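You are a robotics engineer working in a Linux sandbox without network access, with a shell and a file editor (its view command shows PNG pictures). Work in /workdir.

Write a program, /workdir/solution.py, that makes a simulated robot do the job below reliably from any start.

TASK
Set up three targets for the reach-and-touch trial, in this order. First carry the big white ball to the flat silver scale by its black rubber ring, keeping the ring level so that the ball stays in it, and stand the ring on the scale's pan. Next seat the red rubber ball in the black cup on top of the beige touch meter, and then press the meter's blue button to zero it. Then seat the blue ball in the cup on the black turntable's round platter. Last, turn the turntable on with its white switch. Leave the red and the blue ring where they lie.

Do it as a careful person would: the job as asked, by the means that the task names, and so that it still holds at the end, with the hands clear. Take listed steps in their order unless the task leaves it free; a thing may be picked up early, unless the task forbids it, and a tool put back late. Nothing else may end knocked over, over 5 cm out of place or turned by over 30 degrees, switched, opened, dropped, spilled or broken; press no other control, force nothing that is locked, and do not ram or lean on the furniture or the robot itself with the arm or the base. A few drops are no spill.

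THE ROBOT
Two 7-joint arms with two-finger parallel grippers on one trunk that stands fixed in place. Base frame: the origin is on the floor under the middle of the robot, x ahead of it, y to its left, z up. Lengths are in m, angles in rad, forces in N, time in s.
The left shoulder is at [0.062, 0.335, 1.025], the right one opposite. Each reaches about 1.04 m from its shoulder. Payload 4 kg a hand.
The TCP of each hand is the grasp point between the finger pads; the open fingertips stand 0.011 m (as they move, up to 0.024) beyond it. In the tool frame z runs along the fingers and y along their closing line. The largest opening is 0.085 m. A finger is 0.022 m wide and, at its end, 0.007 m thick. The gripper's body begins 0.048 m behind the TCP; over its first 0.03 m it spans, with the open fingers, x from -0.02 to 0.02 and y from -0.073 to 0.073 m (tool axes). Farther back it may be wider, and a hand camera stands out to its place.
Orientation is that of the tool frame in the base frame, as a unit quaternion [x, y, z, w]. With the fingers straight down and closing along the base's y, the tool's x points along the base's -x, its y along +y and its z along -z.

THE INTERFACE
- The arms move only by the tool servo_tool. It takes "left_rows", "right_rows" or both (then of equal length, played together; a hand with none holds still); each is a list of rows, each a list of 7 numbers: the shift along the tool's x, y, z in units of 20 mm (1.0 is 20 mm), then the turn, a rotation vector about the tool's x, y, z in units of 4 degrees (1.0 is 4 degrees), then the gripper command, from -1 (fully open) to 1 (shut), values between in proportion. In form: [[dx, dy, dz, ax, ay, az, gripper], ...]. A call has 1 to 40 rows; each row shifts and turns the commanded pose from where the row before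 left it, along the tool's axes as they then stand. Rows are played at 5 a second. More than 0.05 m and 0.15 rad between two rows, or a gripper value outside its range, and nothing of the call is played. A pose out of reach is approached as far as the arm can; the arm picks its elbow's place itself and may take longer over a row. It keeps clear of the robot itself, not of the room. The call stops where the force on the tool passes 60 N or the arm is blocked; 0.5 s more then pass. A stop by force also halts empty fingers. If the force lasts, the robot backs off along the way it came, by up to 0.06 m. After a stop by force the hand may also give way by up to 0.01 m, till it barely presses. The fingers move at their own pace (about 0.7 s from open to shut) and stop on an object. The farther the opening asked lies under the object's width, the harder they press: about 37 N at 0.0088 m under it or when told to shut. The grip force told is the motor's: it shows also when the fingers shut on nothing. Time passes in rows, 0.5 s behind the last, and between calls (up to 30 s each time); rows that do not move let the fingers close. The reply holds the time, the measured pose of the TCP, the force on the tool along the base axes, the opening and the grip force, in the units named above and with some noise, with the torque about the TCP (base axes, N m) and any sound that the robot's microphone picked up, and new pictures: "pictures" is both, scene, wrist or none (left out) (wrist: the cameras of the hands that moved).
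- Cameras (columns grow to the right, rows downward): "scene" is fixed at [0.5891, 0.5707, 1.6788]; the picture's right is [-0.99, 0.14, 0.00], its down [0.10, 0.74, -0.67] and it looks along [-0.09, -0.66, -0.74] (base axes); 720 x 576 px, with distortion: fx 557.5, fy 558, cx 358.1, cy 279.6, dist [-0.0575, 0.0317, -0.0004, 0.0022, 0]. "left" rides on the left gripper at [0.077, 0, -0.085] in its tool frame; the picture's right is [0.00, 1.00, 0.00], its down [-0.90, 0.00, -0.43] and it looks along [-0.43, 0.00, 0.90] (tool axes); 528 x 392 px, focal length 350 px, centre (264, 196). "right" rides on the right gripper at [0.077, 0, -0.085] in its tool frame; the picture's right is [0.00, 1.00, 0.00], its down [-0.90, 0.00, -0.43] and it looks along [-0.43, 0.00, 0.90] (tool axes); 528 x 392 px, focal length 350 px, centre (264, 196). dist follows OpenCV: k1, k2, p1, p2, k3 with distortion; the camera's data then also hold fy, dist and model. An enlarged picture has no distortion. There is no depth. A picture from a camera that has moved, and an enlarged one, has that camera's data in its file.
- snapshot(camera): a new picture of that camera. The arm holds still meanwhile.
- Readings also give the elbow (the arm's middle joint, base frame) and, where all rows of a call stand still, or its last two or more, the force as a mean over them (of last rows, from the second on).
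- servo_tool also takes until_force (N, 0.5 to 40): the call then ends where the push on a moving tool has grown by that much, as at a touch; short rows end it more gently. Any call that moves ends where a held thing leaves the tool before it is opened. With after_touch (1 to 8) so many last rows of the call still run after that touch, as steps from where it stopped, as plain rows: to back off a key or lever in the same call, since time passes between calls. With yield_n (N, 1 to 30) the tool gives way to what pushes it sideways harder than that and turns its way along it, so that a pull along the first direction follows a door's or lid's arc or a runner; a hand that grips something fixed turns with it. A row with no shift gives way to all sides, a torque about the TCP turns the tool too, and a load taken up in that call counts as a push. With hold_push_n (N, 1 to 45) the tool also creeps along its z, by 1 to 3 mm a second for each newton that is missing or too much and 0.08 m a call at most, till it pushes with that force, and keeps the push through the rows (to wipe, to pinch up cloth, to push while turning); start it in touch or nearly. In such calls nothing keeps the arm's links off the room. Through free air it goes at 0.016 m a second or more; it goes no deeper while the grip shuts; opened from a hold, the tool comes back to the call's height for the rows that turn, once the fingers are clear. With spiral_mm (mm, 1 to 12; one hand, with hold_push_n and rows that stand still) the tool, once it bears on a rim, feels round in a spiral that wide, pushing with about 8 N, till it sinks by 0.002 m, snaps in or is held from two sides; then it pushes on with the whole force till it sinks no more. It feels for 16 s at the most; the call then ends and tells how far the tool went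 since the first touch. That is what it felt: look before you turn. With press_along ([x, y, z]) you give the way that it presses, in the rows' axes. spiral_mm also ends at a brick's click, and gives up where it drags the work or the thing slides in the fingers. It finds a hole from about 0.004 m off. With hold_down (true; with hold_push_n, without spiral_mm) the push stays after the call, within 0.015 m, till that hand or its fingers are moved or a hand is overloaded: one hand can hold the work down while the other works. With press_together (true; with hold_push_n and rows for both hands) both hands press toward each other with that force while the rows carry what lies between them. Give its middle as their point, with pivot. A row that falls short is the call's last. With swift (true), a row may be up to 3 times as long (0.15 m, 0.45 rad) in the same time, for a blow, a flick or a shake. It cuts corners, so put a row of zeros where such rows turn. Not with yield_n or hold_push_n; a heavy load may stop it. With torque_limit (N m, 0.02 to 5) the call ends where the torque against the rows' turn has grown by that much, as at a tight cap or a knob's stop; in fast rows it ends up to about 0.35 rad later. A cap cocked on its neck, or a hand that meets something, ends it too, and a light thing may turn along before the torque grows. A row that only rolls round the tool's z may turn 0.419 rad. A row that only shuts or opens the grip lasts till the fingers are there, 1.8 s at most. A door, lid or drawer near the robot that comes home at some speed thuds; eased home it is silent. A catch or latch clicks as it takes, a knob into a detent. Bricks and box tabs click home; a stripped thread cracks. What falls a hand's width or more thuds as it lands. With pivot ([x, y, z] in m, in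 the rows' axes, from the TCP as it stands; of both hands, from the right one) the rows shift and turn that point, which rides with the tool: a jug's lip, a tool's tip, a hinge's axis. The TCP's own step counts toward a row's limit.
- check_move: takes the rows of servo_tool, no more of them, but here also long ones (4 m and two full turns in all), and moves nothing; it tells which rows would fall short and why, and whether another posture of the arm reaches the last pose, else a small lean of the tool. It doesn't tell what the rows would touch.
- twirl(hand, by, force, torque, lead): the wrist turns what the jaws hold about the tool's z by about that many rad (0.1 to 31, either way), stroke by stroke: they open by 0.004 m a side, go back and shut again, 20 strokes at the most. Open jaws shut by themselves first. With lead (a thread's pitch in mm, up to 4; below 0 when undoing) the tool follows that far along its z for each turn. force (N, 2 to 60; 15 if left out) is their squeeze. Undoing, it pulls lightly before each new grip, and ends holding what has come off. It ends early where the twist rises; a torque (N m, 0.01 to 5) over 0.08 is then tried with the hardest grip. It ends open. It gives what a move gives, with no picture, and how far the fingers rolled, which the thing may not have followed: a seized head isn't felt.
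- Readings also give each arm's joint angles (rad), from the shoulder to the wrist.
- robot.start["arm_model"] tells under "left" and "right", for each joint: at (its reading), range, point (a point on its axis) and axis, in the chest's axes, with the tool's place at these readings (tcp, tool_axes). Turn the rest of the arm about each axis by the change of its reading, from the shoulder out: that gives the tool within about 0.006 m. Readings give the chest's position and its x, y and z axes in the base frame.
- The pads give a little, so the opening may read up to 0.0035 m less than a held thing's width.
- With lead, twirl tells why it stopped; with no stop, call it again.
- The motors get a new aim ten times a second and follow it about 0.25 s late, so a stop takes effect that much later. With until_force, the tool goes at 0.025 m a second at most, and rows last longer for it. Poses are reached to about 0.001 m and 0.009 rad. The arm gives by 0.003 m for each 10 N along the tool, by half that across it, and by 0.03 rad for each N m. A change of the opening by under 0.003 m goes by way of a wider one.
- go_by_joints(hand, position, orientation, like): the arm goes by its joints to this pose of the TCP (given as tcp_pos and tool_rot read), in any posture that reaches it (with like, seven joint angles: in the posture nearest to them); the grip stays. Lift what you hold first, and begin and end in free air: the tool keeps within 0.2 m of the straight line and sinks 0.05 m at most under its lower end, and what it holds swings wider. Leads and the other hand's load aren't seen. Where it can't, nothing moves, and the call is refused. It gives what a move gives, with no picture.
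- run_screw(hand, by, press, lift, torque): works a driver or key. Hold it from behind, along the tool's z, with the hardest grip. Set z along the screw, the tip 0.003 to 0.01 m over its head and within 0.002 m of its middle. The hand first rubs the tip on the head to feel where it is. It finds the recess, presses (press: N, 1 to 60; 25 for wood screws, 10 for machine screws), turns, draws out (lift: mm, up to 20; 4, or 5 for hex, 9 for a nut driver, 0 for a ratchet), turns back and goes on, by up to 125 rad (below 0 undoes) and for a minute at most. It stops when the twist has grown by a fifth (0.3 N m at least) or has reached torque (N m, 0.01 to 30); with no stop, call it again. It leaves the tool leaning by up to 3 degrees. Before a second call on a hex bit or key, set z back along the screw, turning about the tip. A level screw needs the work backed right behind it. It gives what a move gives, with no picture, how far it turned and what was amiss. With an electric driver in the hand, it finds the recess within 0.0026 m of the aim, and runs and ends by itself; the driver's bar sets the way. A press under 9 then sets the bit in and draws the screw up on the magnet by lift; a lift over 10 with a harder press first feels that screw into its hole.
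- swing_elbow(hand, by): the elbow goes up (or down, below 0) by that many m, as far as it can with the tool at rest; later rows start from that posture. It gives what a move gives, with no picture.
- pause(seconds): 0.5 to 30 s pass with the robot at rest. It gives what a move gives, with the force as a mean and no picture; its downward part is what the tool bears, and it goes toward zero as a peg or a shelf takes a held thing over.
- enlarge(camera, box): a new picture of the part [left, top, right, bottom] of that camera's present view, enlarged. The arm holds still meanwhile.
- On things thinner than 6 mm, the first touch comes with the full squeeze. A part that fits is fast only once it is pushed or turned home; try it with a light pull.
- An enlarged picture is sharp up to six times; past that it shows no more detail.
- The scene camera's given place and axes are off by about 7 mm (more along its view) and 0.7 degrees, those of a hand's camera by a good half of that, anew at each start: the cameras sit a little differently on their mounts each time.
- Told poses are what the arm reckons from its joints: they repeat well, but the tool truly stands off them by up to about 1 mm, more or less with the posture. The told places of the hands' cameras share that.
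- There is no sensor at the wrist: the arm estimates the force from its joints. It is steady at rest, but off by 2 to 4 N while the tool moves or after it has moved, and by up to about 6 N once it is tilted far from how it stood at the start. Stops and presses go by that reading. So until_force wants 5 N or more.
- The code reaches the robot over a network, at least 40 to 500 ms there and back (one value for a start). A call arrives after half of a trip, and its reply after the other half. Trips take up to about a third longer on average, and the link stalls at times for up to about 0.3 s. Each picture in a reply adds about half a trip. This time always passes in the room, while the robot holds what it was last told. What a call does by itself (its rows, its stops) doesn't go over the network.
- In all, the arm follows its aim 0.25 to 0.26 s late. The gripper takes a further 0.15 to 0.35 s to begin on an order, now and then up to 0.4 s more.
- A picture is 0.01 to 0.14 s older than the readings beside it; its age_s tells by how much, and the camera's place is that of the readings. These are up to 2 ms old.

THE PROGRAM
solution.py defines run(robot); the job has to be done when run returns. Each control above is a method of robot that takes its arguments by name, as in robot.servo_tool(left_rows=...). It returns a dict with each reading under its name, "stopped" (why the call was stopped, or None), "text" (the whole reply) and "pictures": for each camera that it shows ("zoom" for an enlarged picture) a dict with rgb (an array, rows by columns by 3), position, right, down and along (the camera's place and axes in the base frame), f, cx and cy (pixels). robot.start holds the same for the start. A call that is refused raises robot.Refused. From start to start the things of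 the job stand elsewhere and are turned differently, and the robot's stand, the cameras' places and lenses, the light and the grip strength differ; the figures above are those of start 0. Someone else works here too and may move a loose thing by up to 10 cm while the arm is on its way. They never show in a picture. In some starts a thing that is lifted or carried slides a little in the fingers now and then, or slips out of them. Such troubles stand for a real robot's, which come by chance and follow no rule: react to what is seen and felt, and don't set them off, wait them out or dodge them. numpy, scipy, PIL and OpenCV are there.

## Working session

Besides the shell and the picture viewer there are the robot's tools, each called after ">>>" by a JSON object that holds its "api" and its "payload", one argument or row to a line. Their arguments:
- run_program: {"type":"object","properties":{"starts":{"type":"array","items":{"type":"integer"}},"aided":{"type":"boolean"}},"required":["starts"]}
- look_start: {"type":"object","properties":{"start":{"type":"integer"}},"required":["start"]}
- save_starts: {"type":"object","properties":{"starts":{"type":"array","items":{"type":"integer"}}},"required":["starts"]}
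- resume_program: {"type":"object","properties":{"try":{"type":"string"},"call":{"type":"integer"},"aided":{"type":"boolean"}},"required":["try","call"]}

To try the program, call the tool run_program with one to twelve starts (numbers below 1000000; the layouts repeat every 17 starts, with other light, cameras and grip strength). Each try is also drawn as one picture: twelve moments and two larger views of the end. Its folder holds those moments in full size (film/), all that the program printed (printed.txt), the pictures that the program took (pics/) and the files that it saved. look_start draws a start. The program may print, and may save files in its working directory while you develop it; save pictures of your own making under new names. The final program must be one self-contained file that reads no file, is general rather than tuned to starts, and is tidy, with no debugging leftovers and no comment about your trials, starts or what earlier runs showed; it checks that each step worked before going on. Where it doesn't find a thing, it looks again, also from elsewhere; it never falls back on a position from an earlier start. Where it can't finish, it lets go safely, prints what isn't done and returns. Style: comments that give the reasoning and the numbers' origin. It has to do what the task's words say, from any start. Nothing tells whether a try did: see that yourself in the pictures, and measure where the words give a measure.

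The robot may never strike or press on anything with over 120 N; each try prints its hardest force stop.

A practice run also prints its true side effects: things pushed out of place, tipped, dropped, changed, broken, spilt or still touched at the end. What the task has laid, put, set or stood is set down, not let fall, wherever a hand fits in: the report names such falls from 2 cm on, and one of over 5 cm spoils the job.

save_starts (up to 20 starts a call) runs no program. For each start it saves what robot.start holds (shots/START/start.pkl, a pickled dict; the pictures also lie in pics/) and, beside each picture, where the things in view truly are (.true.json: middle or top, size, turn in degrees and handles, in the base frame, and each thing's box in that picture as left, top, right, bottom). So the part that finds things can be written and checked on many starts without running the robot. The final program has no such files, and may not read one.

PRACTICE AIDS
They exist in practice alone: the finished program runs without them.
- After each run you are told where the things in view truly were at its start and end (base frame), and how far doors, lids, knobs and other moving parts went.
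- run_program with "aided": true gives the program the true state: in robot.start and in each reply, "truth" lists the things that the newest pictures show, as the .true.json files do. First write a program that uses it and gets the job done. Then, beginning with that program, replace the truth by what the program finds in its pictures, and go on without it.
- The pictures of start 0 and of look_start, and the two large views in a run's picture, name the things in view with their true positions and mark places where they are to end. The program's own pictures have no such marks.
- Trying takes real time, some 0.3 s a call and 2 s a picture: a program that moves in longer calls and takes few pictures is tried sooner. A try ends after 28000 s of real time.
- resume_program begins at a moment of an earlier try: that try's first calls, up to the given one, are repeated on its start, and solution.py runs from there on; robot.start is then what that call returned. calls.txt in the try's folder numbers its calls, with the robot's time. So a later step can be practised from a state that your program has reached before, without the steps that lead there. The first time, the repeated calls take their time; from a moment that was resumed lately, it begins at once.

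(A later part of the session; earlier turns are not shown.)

```bash
cd /workdir && wc -l dev/p_*.py solution.py && cat dev/build.sh && cat dev/p_head.py && cat dev/trailer.py
```

```text
   293 dev/p_arm.py
    72 dev/p_head.py
   541 dev/p_job.py
   303 dev/p_see.py
  1248 solution.py
  2457 total
#!/bin/bash
cd /workdir; cat dev/p_head.py dev/p_see.py dev/p_arm.py dev/p_job.py > solution.py
if [ "$1" = final ]; then sed -i '/^ *trace(/d' solution.py; else cat dev/trailer.py >> solution.py; fi
python -c "import ast;ast.parse(open('solution.py').read())"
"""Sets up the three targets of the reach-and-touch trial.

The hand cameras survey the table. The right hand carries the white ball by its ring to
the scale, seats the red ball on the touch meter and zeroes the meter; the left hand seats
the blue ball on the turntable and switches that on. Each thing is looked at again just
before the hand gets to it, and each step is checked before the next one begins.

Lengths are in m, forces in N. Yaw and pitch are in degrees. Sizes of things were measured
in rectified pictures and by touch; their places always come from the present pictures.
"""
from collections import namedtuple
from itertools import cycle

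import cv2
import numpy as np
from scipy.optimize import least_squares
from scipy.spatial.transform import Rotation

UP = np.array([0.0, 0.0, 1.0])
TABLE = 0.85                        # height of the table's top

RADIUS = {"white": 0.05, "red": 0.03, "blue": 0.028}
WHITE_ON_RING = 0.052               # from the ring's foot to the middle of the white ball
RING_RADIUS, RING_HEIGHT = 0.0395, 0.014

SCALE_HALF = np.array([0.11, 0.085])    # half its length and half its width
PAN_TOP = TABLE + 0.018
PAN_FROM_SCALE = np.array([0.018, 0])   # in a device's own axes, x runs from front to back
SCALE_PRINT = [[-0.086, 0], [-0.086, -0.055]]           # the display and the tare button

CUP_RADIUS = 0.0395                 # outside; both cups are alike
METER_TOP = TABLE + 0.051
METER_RIM, METER_SEAT = TABLE + 0.075, TABLE + 0.066    # seat: where the ball's foot rests
BUTTON_TOP, BUTTON_SIDE = TABLE + 0.063, 0.02
BUTTON_FROM_CUP = np.array([-0.131, -0.045])
METER_FROM_CUP, METER_HALF = np.array([-0.055, 0]), np.array([0.105, 0.072])

DECK_TOP, PLATTER_TOP = TABLE + 0.046, TABLE + 0.056    # the turntable's lid and platter
PLATTER_RADIUS, CUP_ORBIT = 0.095, 0.045
PLATTER_RIM, PLATTER_SEAT = TABLE + 0.072, TABLE + 0.063
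DECK_FROM_PLATTER, DECK_HALF = np.array([-0.036, 0]), np.array([0.14, 0.104])
DISPLAY_FROM_PLATTER = np.array([-0.148, 0.004])
DISPLAY_HALF = np.array([0.013, 0.043])
SWITCH_FROM_PLATTER = np.array([-0.148, 0.080])         # the lever's pivot


class Trouble(Exception):
    """A step could not be done, or did not work."""


def heading(yaw):
    return np.array([np.cos(np.radians(yaw)), np.sin(np.radians(yaw)), 0.0])


def bearing(vector):
    return np.degrees(np.arctan2(vector[1], vector[0]))


def at_height(point, z):
    return np.array([point[0], point[1], z])


def apart(a, b):
    """The distance of two points as seen from above."""
    return np.hypot(a[0] - b[0], a[1] - b[1])


def offset(origin, yaw, local):
    """Points given by x and y in a thing's own axes, in the base frame."""
    return origin + np.asarray(local) @ np.array([heading(yaw), heading(yaw + 90)])




# ---- development only
trace = print
def run(robot, _run=run):
    import sys, json, builtins, traceback
    np.set_printoptions(precision=4, suppress=True, linewidth=200)
    log = open('log.txt', 'w', buffering=1); out = sys.stdout
    class Tee:
        def write(s, t):
            log.write(t)
            if t.startswith(('Trying', 'Not done', 'The ')): out.write(t[:200] + '\n')
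        def flush(s): pass
    sys.stdout = Tee()
    T = {}; N = [0]
    def note(r):
        for t in r.get('truth') or []:
            n = t['name']; c = np.array(t.get('centre', t.get('top')))
            if n not in ('white ball', 'red ball', 'blue ball', 'bench scale', 'touch probe'): continue
            if n in T and np.linalg.norm(T[n] - c) > 0.003: print('      truth', n, T[n], '->', c)
            T[n] = c
    note(robot.start)
    class Spy:
        def __getattr__(s, name):
            f = getattr(robot, name)
            if name in ('start', 'Refused'): return f
            def call(**k):
                N[0] += 1; r = f(**k)
                h = k.get('hand') or k.get('camera') or ('left' if 'left_rows' in k else 'right')
                if 'time' in r and name != 'check_move':
                    print(f"  {N[0]} {name[:5]} {h[0]} t{r['time']} p{r[h+'_tcp_pos']} w{r[h+'_width']} g{r[h+'_grasp_force']} F{r[h+'_contact_force']} q{np.round(r[h+'_joint angles'],2).tolist()}")
                    for l in r['text'].split('\n'):
                        if not l.startswith(('time', 'left_', 'right_', 'chest', 'right joints', 'left joints')): print('     >', l[:160])
                else: print(f"  {N[0]} {name} {h}")
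                note(r); return r
            return call
    try: _run(Spy())
    except Exception: traceback.print_exc(file=out); traceback.print_exc(file=log)
    sys.stdout = out
```

```bash
cd /workdir && cat dev/p_see.py
```

```text
# ---------------------------------------------------------------------------- seeing

# The left finger in its camera's picture when open, with 15 px for the mount's error.
FINGER_PIXELS = np.array([[0, 300], [80, 238], [165, 238], [165, 335], [130, 392], [0, 392]])

Scale = namedtuple("Scale", "middle yaw pan")
Meter = namedtuple("Meter", "cup button yaw")
Turntable = namedtuple("Turntable", "platter cup switch yaw")


class View:
    """A hand camera's picture. Pixels that fingers or other things hide are NaN."""

    def __init__(self, picture, balance, mount):
        self.focal = picture["f"]
        self.middle = np.array([picture["cx"], picture["cy"]]) - 0.5
        self.told_origin = np.array(picture["position"])
        self.told_axes = np.column_stack([picture[k] for k in ("right", "down", "along")])
        self.origin = self.told_origin + self.told_axes @ mount[:3]
        self.axes = self.told_axes @ Rotation.from_rotvec(mount[3:]).as_matrix()
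        # A little blur against the grain; the added 4 keeps ratios of dark pixels calm.
        self.rgb = (cv2.GaussianBlur(picture["rgb"].astype("f"), (0, 0), 0.8) + 4) / balance
        fingers = np.zeros(self.rgb.shape[:2], np.uint8)
        cv2.fillPoly(fingers, [FINGER_PIXELS], 1)
        self.rgb[(fingers | fingers[:, ::-1]) > 0] = np.nan

    @property
    def light(self):
        """The log of the brightness, so that differences don't depend on the exposure."""
        return np.log(self.rgb.mean(axis=2))

    def tint(self, colour):
        """How far red or blue stands out: 0 for grey, 1 for the pure colour."""
        red, green, blue = np.moveaxis(self.rgb, 2, 0)
        if colour == "red":
            return 1 - np.maximum(green, blue) / red
        return 1 - (red + green) / (2 * blue)

    def pixels(self, points):
        local = (points - self.origin) @ self.axes
        return self.middle + self.focal * local[..., :2] / np.maximum(local[..., 2:], 1e-3)

    def sample(self, image, points):
        where = self.pixels(points).astype("f")
        rows = where.reshape(-1, where.shape[-2], 2)
        values = cv2.remap(image, rows, None, cv2.INTER_LINEAR, borderValue=np.nan)
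        return values.reshape(where.shape[:-1])

    def grid(self, near, half, cell, z, yaw=0):
        """A square of points at height z, laid out along a thing's axes."""
        steps = np.arange(-half, half + cell / 2, cell)
        local = np.stack(np.meshgrid(steps, steps, indexing="ij"), axis=-1)
        return offset(at_height(near, z), yaw, local)

    def slid(self, point, z):
        """The point at height z that lies on the same line of sight."""
        sight = point - self.origin
        return self.origin + sight * (z - self.origin[2]) / sight[2]

    def aim(self, z):
        """The point at height z in the middle of the picture."""
        return self.slid(self.origin + self.axes[:, 2], z)

    def hide(self, spheres):
        for *centre, radius in spheres:
            corners = self.pixels(self.outline(np.array(centre), radius, solid=True))
            cv2.fillPoly(self.rgb, [corners.astype(np.int32)], (np.nan,) * 3)

    def outline(self, centres, radius, solid, count=24):
        """Points round level discs, or round the silhouettes of balls if solid."""
        turn = np.linspace(0, 2 * np.pi, count, endpoint=False)[:, None]
        centres = centres[..., None, :]
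        if not solid:
            return centres + radius * np.hstack([np.cos(turn), np.sin(turn), 0 * turn])
        sight = centres - self.origin
        distance = np.linalg.norm(sight, axis=-1, keepdims=True)
        across = np.cross(sight, self.axes[:, 0])
        across /= np.linalg.norm(across, axis=-1, keepdims=True)
        rim = across * np.cos(turn) + np.cross(sight / distance, across) * np.sin(turn)
        return centres + rim * radius / np.sqrt(np.maximum(1 - (radius / distance) ** 2, 0.1))


def mean_of_seen(values, least):
    """The mean over the last axis, or -1 where less than that share of it is seen."""
    seen = np.isfinite(values)
    mean = np.nansum(values, axis=-1) / np.maximum(seen.sum(axis=-1), 1)
    return np.where(seen.mean(axis=-1) >= least, mean, -1)


def fit_outline(view, image, guess, radius, solid, sign, bands=(0.12, 0.07, 0.04)):
    """Fits a level disc or a ball of known radius to the edges near a guess.

    sign is 1 for a thing brighter than what lies round it, -1 for a darker one and 0 for
    either. Gives the centre and the share of the seen outline that edges bear out.
    """
    centre = np.array(guess, float)
    for band in bands:
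        sizes = radius * (1 + np.linspace(-band, band, 41))
        rings = np.array([view.outline(centre, size, solid, 72) for size in sizes])
        pixel = np.linalg.norm(centre - view.origin) / view.focal
        fall = -np.gradient(view.sample(image, rings), sizes / pixel, axis=0)
        fall = sign * fall if sign else np.abs(fall)
        seen = np.flatnonzero(np.isfinite(fall).all(axis=0))
        # The grain makes steps of about 1 % a pixel; a true edge makes several.
        sharp = seen[fall[:, seen].max(axis=0) > 0.015]
        if len(sharp) < 20:
            return centre, 0.0
        rays = rings[fall[:, sharp].argmax(axis=0), sharp] - view.origin
        rays /= np.linalg.norm(rays, axis=1, keepdims=True)

        def misses(place):
            if solid:
                away = np.cross(rays, place - view.origin)
            else:
                away = view.origin + rays * (place[2] - view.origin[2]) / rays[:, 2:] - place
            return (np.linalg.norm(away, axis=1) - radius) / pixel

        fit = least_squares(misses, centre, loss="cauchy", x_scale=0.001)
        centre = fit.x
    return centre, np.sum(np.abs(fit.fun) < 1.2) / len(seen)


def find_round(view, z, radius, solid, sign, near=None, within=0.45):
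    """All discs or balls of this size at about this height, the clearest first."""
    places = view.grid(view.aim(z) if near is None else near, within, radius / 9, z)
    light = view.light
    inside = view.sample(light, view.outline(places, 0.87 * radius, solid))
    outside = view.sample(light, view.outline(places, 1.13 * radius, solid))
    # Each direction counts alike once its step reaches 20 %: a few strong ones are no circle.
    score = mean_of_seen(np.clip(sign * (inside - outside) / 0.2, -1, 1), 0.6)
    found = []
    while score.max() > 0.85:
        own = np.linalg.norm(places - places[score == score.max()][0], axis=-1) < radius
        guess = places[own & (score > score.max() - 0.04)].mean(axis=0)
        centre, support = fit_outline(view, light, guess, radius, solid, sign)
        # A ball's distance follows from its size in the picture, to within some 3 %. A disc
        # shows its side wall too, so its known height is the better guide.
        slack = 0.015 + (0.04 if solid else 0.09) * (view.origin[2] - z)
        if support > 0.45 and abs(centre[2] - z) < slack:
            found.append(centre if solid else view.slid(centre, z))
        score[own] = -1
    return found


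def find_white_ball(view, floor):
    found = find_round(view, floor + WHITE_ON_RING, RADIUS["white"], True, 1)
    return found[0] if found else None


def patches(view, colour, z, least_tint):
    """The coloured patches of a picture, laid on height z: middle, area and girth.

    The girth is the radius of the largest circle in the patch, and the middle is that
    circle's. So a ball is told from an empty ring, even where the two touch.
    """
    cell = 0.001
    places = view.grid(view.aim(z), min(0.4, view.origin[2] - z), cell, z)
    tint = view.sample(view.tint(colour), places)
    mask = (tint > least_tint).astype(np.uint8)
    # Glints and seams leave gaps of a few mm.
    mask = cv2.morphologyEx(mask, cv2.MORPH_CLOSE, cv2.getStructuringElement(2, (9, 9)))
    depth = cv2.distanceTransform(mask, cv2.DIST_L2, cv2.DIST_MASK_PRECISE) * cell
    count, labels, stats, _ = cv2.connectedComponentsWithStats(mask)
    for label in range(1, count):
        area = stats[label, cv2.CC_STAT_AREA] * cell ** 2
        if area > 1e-4:
            own = np.where(labels == label, depth, 0)
            yield places[own >= own.max() - cell].mean(axis=0), area, own.max()


def find_small_ball(view, colour, floor):
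    """The middle of the red or blue ball. Nothing else of its colour is half as thick."""
    radius = RADIUS[colour]
    thick = [(girth, middle) for middle, _, girth in patches(view, colour, floor + radius, 0.25)
             if 0.75 * radius < girth < 2 * radius]
    if not thick:
        return None
    girth, middle = max(thick, key=lambda patch: patch[0])
    if girth > 1.15 * radius:
        # The patch is as wide as the ring round the ball, so its middle is that of the ring.
        middle = at_height(view.slid(middle, floor + 0.011), middle[2])
    return middle


def find_buttons(view):
    """Blue patches that have the zero button's size; glare leaves it only a pale tint."""
    return [middle for middle, area, girth in patches(view, "blue", BUTTON_TOP, 0.14)
            if 0.6 < area / BUTTON_SIDE ** 2 < 2.2 and girth > 0.35 * BUTTON_SIDE]


def find_cups(view, rim, near=None, within=0.45):
    return find_round(view, rim, CUP_RADIUS, False, -1, near, within)


def find_meter(view):
    """The meter is the black cup that has a blue button at the right distance."""
    for button in find_buttons(view):
        for cup in find_cups(view, METER_RIM, button, 0.16):
            if abs(apart(cup, button) - np.linalg.norm(BUTTON_FROM_CUP)) < 0.012:
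                return Meter(cup, button, bearing(button - cup) - bearing(BUTTON_FROM_CUP))
    return None


def find_switch(view, near, yaw):
    """The pivot of the white lever that stands out from the black lid near this place."""
    places = view.grid(near, 0.03, 0.0005, DECK_TOP + 0.008, yaw)
    light = view.sample(view.light, places)
    # The lever and its foot show as 24 x 14 mm; lettering, screws and glints are thinner.
    white = (light > np.nanmedian(light) + 0.35).astype(np.uint8)
    white = cv2.morphologyEx(white, cv2.MORPH_OPEN, np.ones((13, 13), np.uint8))
    count, labels = cv2.connectedComponents(white)
    blots = [places[labels == label] for label in range(1, count)]
    middles = [blot.mean(axis=0) for blot in blots if 1e-4 < len(blot) * 0.0005 ** 2 < 6e-4]
    # While it is off, the lever leans forward, which puts the blot 4 mm before the pivot.
    pivots = [at_height(middle, DECK_TOP) + 0.004 * heading(yaw) for middle in middles]
    return min((p for p in pivots if apart(p, near) < 0.015),
               key=lambda p: apart(p, near), default=None)


def find_turntable(view):
    """A bright platter with a cup on it; the display on the lid tells where its front is."""
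    yaws = np.arange(-180, 180, 0.5)
    edge = np.array([[x, y] for x in (-1, 1) for y in np.linspace(-0.9, 0.9, 10)]
                    + [[x, y] for x in (-0.5, 0, 0.5) for y in (-1, 1)])
    margin = 0.003 * np.where(np.abs(edge) == 1, edge, 0)
    for platter in find_round(view, PLATTER_TOP, PLATTER_RADIUS, False, 1):
        lid = at_height(platter, DECK_TOP)
        inside, outside = (
            view.sample(view.light, np.array([offset(
                lid, yaw, DISPLAY_FROM_PLATTER + edge * DISPLAY_HALF + side * margin)
                for yaw in yaws])) for side in (-1, 1))
        score = mean_of_seen(np.clip((inside - outside) / 0.4, -1, 1), 0.7)
        if score.max() < 0.5:
            continue
        yaw = bearing(sum(heading(yaw) for yaw in yaws[score > score.max() - 0.05]))
        cups = [cup for cup in find_cups(view, PLATTER_RIM, platter, 0.06)
                if abs(apart(cup, platter) - CUP_ORBIT) < 0.008]
        if cups:
            return Turntable(platter, cups[0], offset(lid, yaw, SWITCH_FROM_PLATTER), yaw)
    return None


def score_scale(flat, cell):
    """For each cell of a level map, how well four edges frame a scale centred on it.

    Edges are the only sure sign, as the polished top shows anything from white to grey.
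    """
    half = np.round(SCALE_HALF / cell).astype(int)
    length, width = 2 * half - 15                       # without the rounded corners
    steps = [np.abs(np.gradient(flat, axis=axis)) for axis in (0, 1)]
    shares = []
    for axis, side in enumerate([(width, 1), (1, length)]):
        # The share of a side that shows an edge running the right way. The less of it is
        # seen, the nearer that share is taken to a half.
        edges = np.clip((steps[axis] - steps[1 - axis]) / 0.04, 0, 1)
        shares.append((cv2.blur(np.nan_to_num(edges), side) + 0.1)
                      / (cv2.blur(np.isfinite(edges).astype("f"), side) + 0.2))
    score = 0
    for size in np.linspace(0.96, 1.04, 5):             # a camera 2 cm off its told height
        sides = [np.roll(shares[axis], round(way * size * SCALE_HALF[axis] / cell), axis)
                 for axis in (0, 1) for way in (-1, 1)]
        score = np.maximum(score, 0.75 * np.mean(sides, axis=0) + 0.25 * np.min(sides, axis=0))
    # Within the edges the top is smooth, and on the whole no darker than the table.
    rough, seen, level = (cv2.blur(np.nan_to_num(image).astype("f"), (width, length))
                          for image in (np.maximum(*steps) > 0.1, np.isfinite(flat), flat))
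    inside = np.zeros(flat.shape, bool)
    inside[half[0]:-half[0], half[1]:-half[1]] = True
    return np.where(inside & (seen > 0.4) & (level > -0.2), score - rough, 0)


def find_scale(view, meter, before=None):
    """The scale, anywhere in the picture or near where it was before."""
    if meter is None:
        return None
    cell, light = 0.002, view.light
    near, half = (view.aim(PAN_TOP), 0.36) if before is None else (before.middle, 0.25)
    yaws = np.arange(-90, 90, 2) if before is None else before.yaw + np.arange(-40, 41, 2)
    # The meter's top has much the same outline, so it is left out.
    meter_middle = offset(at_height(meter.cup, PAN_TOP), meter.yaw, METER_FROM_CUP)
    matches = []
    for yaw in yaws:
        places = view.grid(near, half, cell, PAN_TOP, yaw)
        score = score_scale(view.sample(light, places), cell)
        score[np.linalg.norm(places - meter_middle, axis=-1) < 0.13] = 0
        matches.append((score.max(), places[score == score.max()][0], yaw))
    score, middle, yaw = max(matches, key=lambda match: match[0])
    trace('SCALE', round(float(score), 2), middle, yaw)
    # The whole scale scores 0.75 to 0.9; partly hidden by the other hand, 0.65 or more.
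    if score < (0.7 if before is None else 0.6):
        return None
    if before is None:
        # At first sight, the sharp print of the display or of the tare button has to bear
        # the outline out: it has 3 times the detail of the maker's name at the back.
        detail = np.abs(light - cv2.GaussianBlur(light, (0, 0), 2))
        front, back = (max(mean_of_seen(view.sample(detail, view.grid(
            offset(middle, facing, spot), 0.01, 0.001, PAN_TOP).reshape(-1, 3)), 0.8)
            for spot in SCALE_PRINT) for facing in (yaw, yaw + 180))
        if max(front, back) < 0.06:
            return None
        yaw += 180 * (back > front)
    return Scale(middle, yaw, offset(middle, yaw, PAN_FROM_SCALE))
```

```bash
cd /workdir && cat dev/p_arm.py
```

```text
# ---------------------------------------------------------------------------- moving

OPEN = 0.085
CAMERA = np.array([0.077, 0, -0.085])       # in the tool's axes
CAMERA_TILT = 25.4                          # it looks this much steeper than the fingers
# The TCP's height for free travel: go_by_joints may sink 0.05 m under it, and the fingers
# then still pass 0.04 m over the highest thing, the red ball on the meter.
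SAFE = TABLE + 0.24
WITHDRAW = 0.045                            # back along the fingers, this frees them of a thing
# Joint angles with the elbow up and out, well off the straight-up upper arm where the
# shoulder would have to spin round. The two arms' joints are mirror images of each other.
EASY_POSTURE = np.array([-0.3, 0.8, -0.7, 1.4, 0.3, 1.0, 0.0])
EASY_WEIGHT = np.array([0.3, 1.0, 0.6, 0.0, 0.3, 0.6, 0.3])

# The open hand and the wrist as spheres in the tool's axes: x, y, z and radius.
HAND_SPHERES = np.array(
    [[0, side * y, z, radius] for side in (-1, 1) for y, z, radius in
     ((0.046, 0.002, 0.011), (0.05, -0.025, 0.013), (0.053, -0.06, 0.02))]
    + [[0, 0, -0.07, 0.03], [-0.032, 0, -0.1, 0.025], [*CAMERA, 0.03]]
    + [[0, 0, z, 0.047] for z in np.arange(-0.11, -0.32, -0.04)])

Pose = namedtuple("Pose", "position axes")
# An upright box on the table, given by the middle of its top, and all that lies within
# `rounding` of it. With no width, that makes a ball on a post.
Block = namedtuple("Block", "top yaw half rounding")
# A held ball: the pose at which it was gripped, and its middle in the tool's axes.
Load = namedtuple("Load", "name home middle")


def tool_axes(yaw, pitch):
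    """Fingers pointing toward yaw and pitch under level, with the camera on top."""
    sine, cosine = np.sin(np.radians(pitch)), np.cos(np.radians(pitch))
    x, z = heading(yaw) * sine + UP * cosine, heading(yaw) * cosine - UP * sine
    return np.column_stack([x, np.cross(z, x), z])


def shifted(pose, shift):
    return Pose(pose.position + shift, pose.axes)


def backed(pose, distance):
    return shifted(pose, -distance * pose.axes[:, 2])


def between(a, b, share):
    turn = Rotation.from_matrix(a.axes.T @ b.axes).as_rotvec()
    return Pose(a.position + share * (b.position - a.position),
                a.axes @ Rotation.from_rotvec(share * turn).as_matrix())


def camera_pose(target, distance, yaw, slope=90):
    """The pose from which the hand's camera looks down this slope at the target."""
    axes = tool_axes(yaw, slope - CAMERA_TILT)
    return Pose(target - distance * tool_axes(yaw, slope)[:, 2] - axes @ CAMERA, axes)


def hand_spheres(pose):
    centres = pose.position + HAND_SPHERES[:, :3] @ pose.axes.T
    return np.column_stack([centres, HAND_SPHERES[:, 3]])


def clearance(spheres, blocks):
    """The least gap between the spheres and the blocks; below 0 they overlap."""
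    gaps = [1.0]
    for block in blocks:
        local = (spheres[:, :3] - block.top) @ Rotation.from_euler(
            "z", block.yaw, degrees=True).as_matrix()
        local[:, :2] = np.abs(local[:, :2]) - block.half
        outside = np.linalg.norm(np.maximum(local, 0), axis=1)
        gaps.append(np.min(outside - block.rounding - spheres[:, 3]))
    return min(gaps)


def fingertip(opening):
    """How far the fingertips stand beyond the TCP: they swing forward as they shut.

    An arc of the fingers' 0.0575 m links, from 0.011 when open to 0.024 when shut.
    """
    return np.sqrt(0.0575 ** 2 - (opening / 2 - 0.0055) ** 2) - 0.033


class Arm:
    """The arm's geometry, to choose postures and to tell how easy a pose is."""

    def __init__(self, start, side):
        model = start["arm_model"][side]
        self.mirror = 1 if side == "right" else -1
        self.zero, self.range = np.array(model["at"]), np.array(model["range"])
        self.points = np.array(model["point"]) + start["chest position"]
        self.directions = np.array(model["axis"])
        self.tool = Pose(np.array(model["tcp"]) + start["chest position"],
                         np.array(model["tool_axes"]).T)
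        self.shoulder = self.points[1]

    def forward(self, joints):
        """The tool's pose, and its Jacobian."""
        turns = Rotation.from_rotvec(self.directions * (joints - self.zero)[:, None]).as_matrix()
        axes, shift, points, directions = np.eye(3), np.zeros(3), [], []
        for point, direction, turn in zip(self.points, self.directions, turns):
            points.append(axes @ point + shift)
            directions.append(axes @ direction)
            shift, axes = shift + axes @ (point - turn @ point), axes @ turn
        position = axes @ self.tool.position + shift
        jacobian = np.hstack([np.cross(directions, position - np.array(points)), directions]).T
        return Pose(position, axes @ self.tool.axes), jacobian

    def posture(self, pose):
        """The joint angles nearest to the easy posture that reach the pose, or None."""
        joints = EASY_POSTURE.copy()
        for step in range(80):
            now, jacobian = self.forward(joints)
            error = np.r_[pose.position - now.position,
                          Rotation.from_matrix(pose.axes @ now.axes.T).as_rotvec()]
            pull = 0.4 * EASY_WEIGHT * (EASY_POSTURE - joints) * (step < 65)
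            change = pull + jacobian.T @ np.linalg.solve(
                jacobian @ jacobian.T + 1e-4 * np.eye(6), error - jacobian @ pull)
            joints = np.clip(joints + change / max(1, np.abs(change).max() / 0.3), *self.range.T)
        return joints if np.abs(error).max() < 0.001 else None

    def ease(self, pose):
        """How far (rad) the joints stay from their ends at this pose; -1 if out of reach."""
        joints = self.posture(pose)
        if joints is None:
            return -1
        # An elbow bent by under 0.3 rad has next to no reach left.
        return min(np.min(joints - self.range[:, 0]), np.min(self.range[:, 1] - joints),
                   joints[3] - 0.3)


class Hand:
    """One arm with its gripper and camera. A move that doesn't arrive raises Trouble."""

    def __init__(self, robot, side):
        self.robot, self.side = robot, side
        self.arm = Arm(robot.start, side)
        self.reply = robot.start
        self.opening = OPEN                 # as asked of the fingers
        self.load = None
        self.balance = None                 # the table's colour as this camera shows it
        self.mount = np.zeros(6)            # the camera's shift and turn off its told place

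    def reading(self, name):
        return self.reply[f"{self.side}_{name}"]

    @property
    def pose(self):
        return Pose(np.array(self.reading("tcp_pos")),
                    Rotation.from_quat(self.reading("tool_rot")).as_matrix())

    def holds(self):
        """Fingers that are asked for an opening press only while something is between."""
        return self.load is not None and self.reading("grasp_force") > 3

    def load_at(self, pose):
        """A sphere round the load with the hand at this pose, 5 mm wider for its sliding."""
        if not self.holds():
            raise Trouble(f"the {self.side} hand has lost its load")
        return np.r_[pose.position + pose.axes @ self.load.middle, RADIUS[self.load.name] + 0.005]

    def look(self):
        picture = self.robot.snapshot(camera=self.side)["pictures"][self.side]
        if self.balance is None:
            # The first picture shows mostly the grey table, which so becomes (1, 1, 1).
            upper = picture["rgb"][:FINGER_PIXELS[:, 1].min()].reshape(-1, 3)
            self.balance = np.median(upper, axis=0).astype("f") + 4
        return View(picture, self.balance, self.mount)

    def rows(self, pose, step):
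        """servo_tool's rows for the straight line from the present pose to this one."""
        start = self.pose
        shift = pose.position - start.position
        turn = Rotation.from_matrix(start.axes.T @ pose.axes).as_rotvec()
        count = int(max(np.linalg.norm(shift) / step, np.linalg.norm(turn) / (4 * step))) + 1
        return [[*(shift @ between(start, pose, row / count).axes / count / 0.02).tolist(),
                 *(np.degrees(turn) / count / 4).tolist(), float(1 - 2 * self.opening / OPEN)]
                for row in range(count)]

    def play(self, rows, **options):
        """Plays the rows, and gives the reason if they were stopped."""
        for first in range(0, len(rows), 40):
            self.reply = self.robot.servo_tool(
                **{f"{self.side}_rows": rows[first:first + 40]}, **options)
            if self.reply["stopped"] or "out of reach" in self.reply["text"]:
                return self.reply["stopped"] or "the pose is out of reach"
        return None

    def move(self, pose, step=0.03, within=0.003, **options):
        """A straight move at `step` a row, mended until it is within that of the pose."""
        for _ in range(3):
            stopped = self.play(self.rows(pose, step), **options)
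            if stopped:
                raise Trouble(f"the {self.side} hand was stopped: {stopped}")
            miss = np.linalg.norm(self.pose.position - pose.position)
            if miss < within:
                return
        if miss > 0.003:
            raise Trouble(f"the {self.side} hand stays {miss:.3f} m off its aim")

    def feel(self, shift, force=5):
        """Creeps by that shift, and tells whether a touch ended it."""
        stopped = self.play(self.rows(shifted(self.pose, shift), 0.001), until_force=force)
        if stopped and "force on the tool changed" not in stopped:
            raise Trouble(f"the {self.side} hand was stopped: {stopped}")
        return bool(stopped)

    def grip(self, opening):
        self.opening = opening
        self.play(self.rows(self.pose, 1))

    def take(self, name, middle, opening, widths):
        """Shuts the fingers, and tells whether they press on something of such a width."""
        self.grip(opening)
        self.load = Load(name, self.pose, (middle - self.pose.position) @ self.pose.axes)
        return widths[0] < self.reading("width") < widths[1] and self.reading("grasp_force") > 6

    def release(self):
        """Opens the fingers, and draws them back the way they point."""
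        self.grip(OPEN)
        self.load = None
        self.move(backed(self.pose, WITHDRAW), 0.01)

    def overhead(self, pose):
        """The pose raised to the safe height, and drawn in as far as the arm's reach asks."""
        high = shifted(pose, UP * max(0, SAFE - pose.position[2]))
        nearer = (shifted(high, -way * heading(self.yaw_to(pose.position)))
                  for way in np.arange(0, 0.15, 0.02))
        return next((there for there in nearer if self.arm.ease(there) > 0.1), high)

    def rise(self):
        if self.pose.position[2] < SAFE - 0.01:
            self.move(self.overhead(self.pose))

    def travel(self, pose):
        """Goes anywhere: up, across by the joints into an easy posture, and down."""
        high = self.overhead(pose)
        joints = self.arm.posture(high)
        if joints is None:
            raise Trouble(f"the {self.side} hand can't reach {pose.position.round(2)}")
        self.rise()
        self.reply = self.robot.go_by_joints(
            hand=self.side, position=high.position.tolist(), like=joints.tolist(),
            orientation=Rotation.from_matrix(high.axes).as_quat().tolist())
        if self.reply["stopped"]:
            raise Trouble(f"the {self.side} arm was stopped: {self.reply['stopped']}")
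        if np.linalg.norm(high.position - pose.position) > 0.001:
            self.move(pose)

    def park(self):
        """High up on its own side, out of the other hand's way."""
        place = np.array([0.55, -0.45 * self.arm.mirror, SAFE + 0.06])
        if apart(self.pose.position, place) > 0.05:
            self.travel(Pose(place, tool_axes(0, 65)))

    def yaw_to(self, point):
        return bearing(point - self.arm.shoulder)

    def look_at(self, point, distance, turn=0):
        """A picture of the point from straight above, or as nearly so as the arm reaches."""
        for slope in (90, 80, 70, 60, 50):
            pose = camera_pose(point, distance, self.yaw_to(point) + turn, slope)
            if self.arm.ease(shifted(pose, UP * max(0, SAFE - pose.position[2]))) > 0.1:
                break
        self.travel(pose)
        return self.look()

    def calibrate(self, sightings, height):
        """Finds the camera's mount from views of one point, and gives that point.

        Each sighting is a view and the point as placed by it. A mount's error turns with
        the hand while the point stays, which tells the two apart. The weights are the
        spreads to be expected: for the mount 3.5 mm across its view, 6 mm along it and 0.35
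        degrees; for a sighting 0.6 mm across it and more along it; 1 mm for the known height.
        """
        def misfit(unknown):
            shift, turn, point = unknown.reshape(3, 3)
            parts = [shift / [0.0035, 0.0035, 0.006], turn / 0.006, [(point[2] - height) / 0.001]]
            for view, seen in sightings:
                sight = (seen - view.origin) @ view.axes
                miss = ((point - view.told_origin) @ view.told_axes
                        - shift - sight - np.cross(turn, sight))
                along = sight * (miss @ sight) / (sight @ sight)
                parts += [(miss - along) / 0.0006, along / (0.0006 + 0.03 * sight @ sight)]
            return np.concatenate(parts)

        fit = least_squares(misfit, np.r_[np.zeros(6), sightings[0][1]], x_scale=0.001)
        trace('CAL', fit.x[6:], fit.x[:6], round(fit.cost, 1))
        # A sound fit leaves a cost of a few units; far more means that the point has moved.
        if fit.cost > 25:
            raise Trouble("the views don't agree")
        self.mount = fit.x[:6]
        return fit.x[6:]
```

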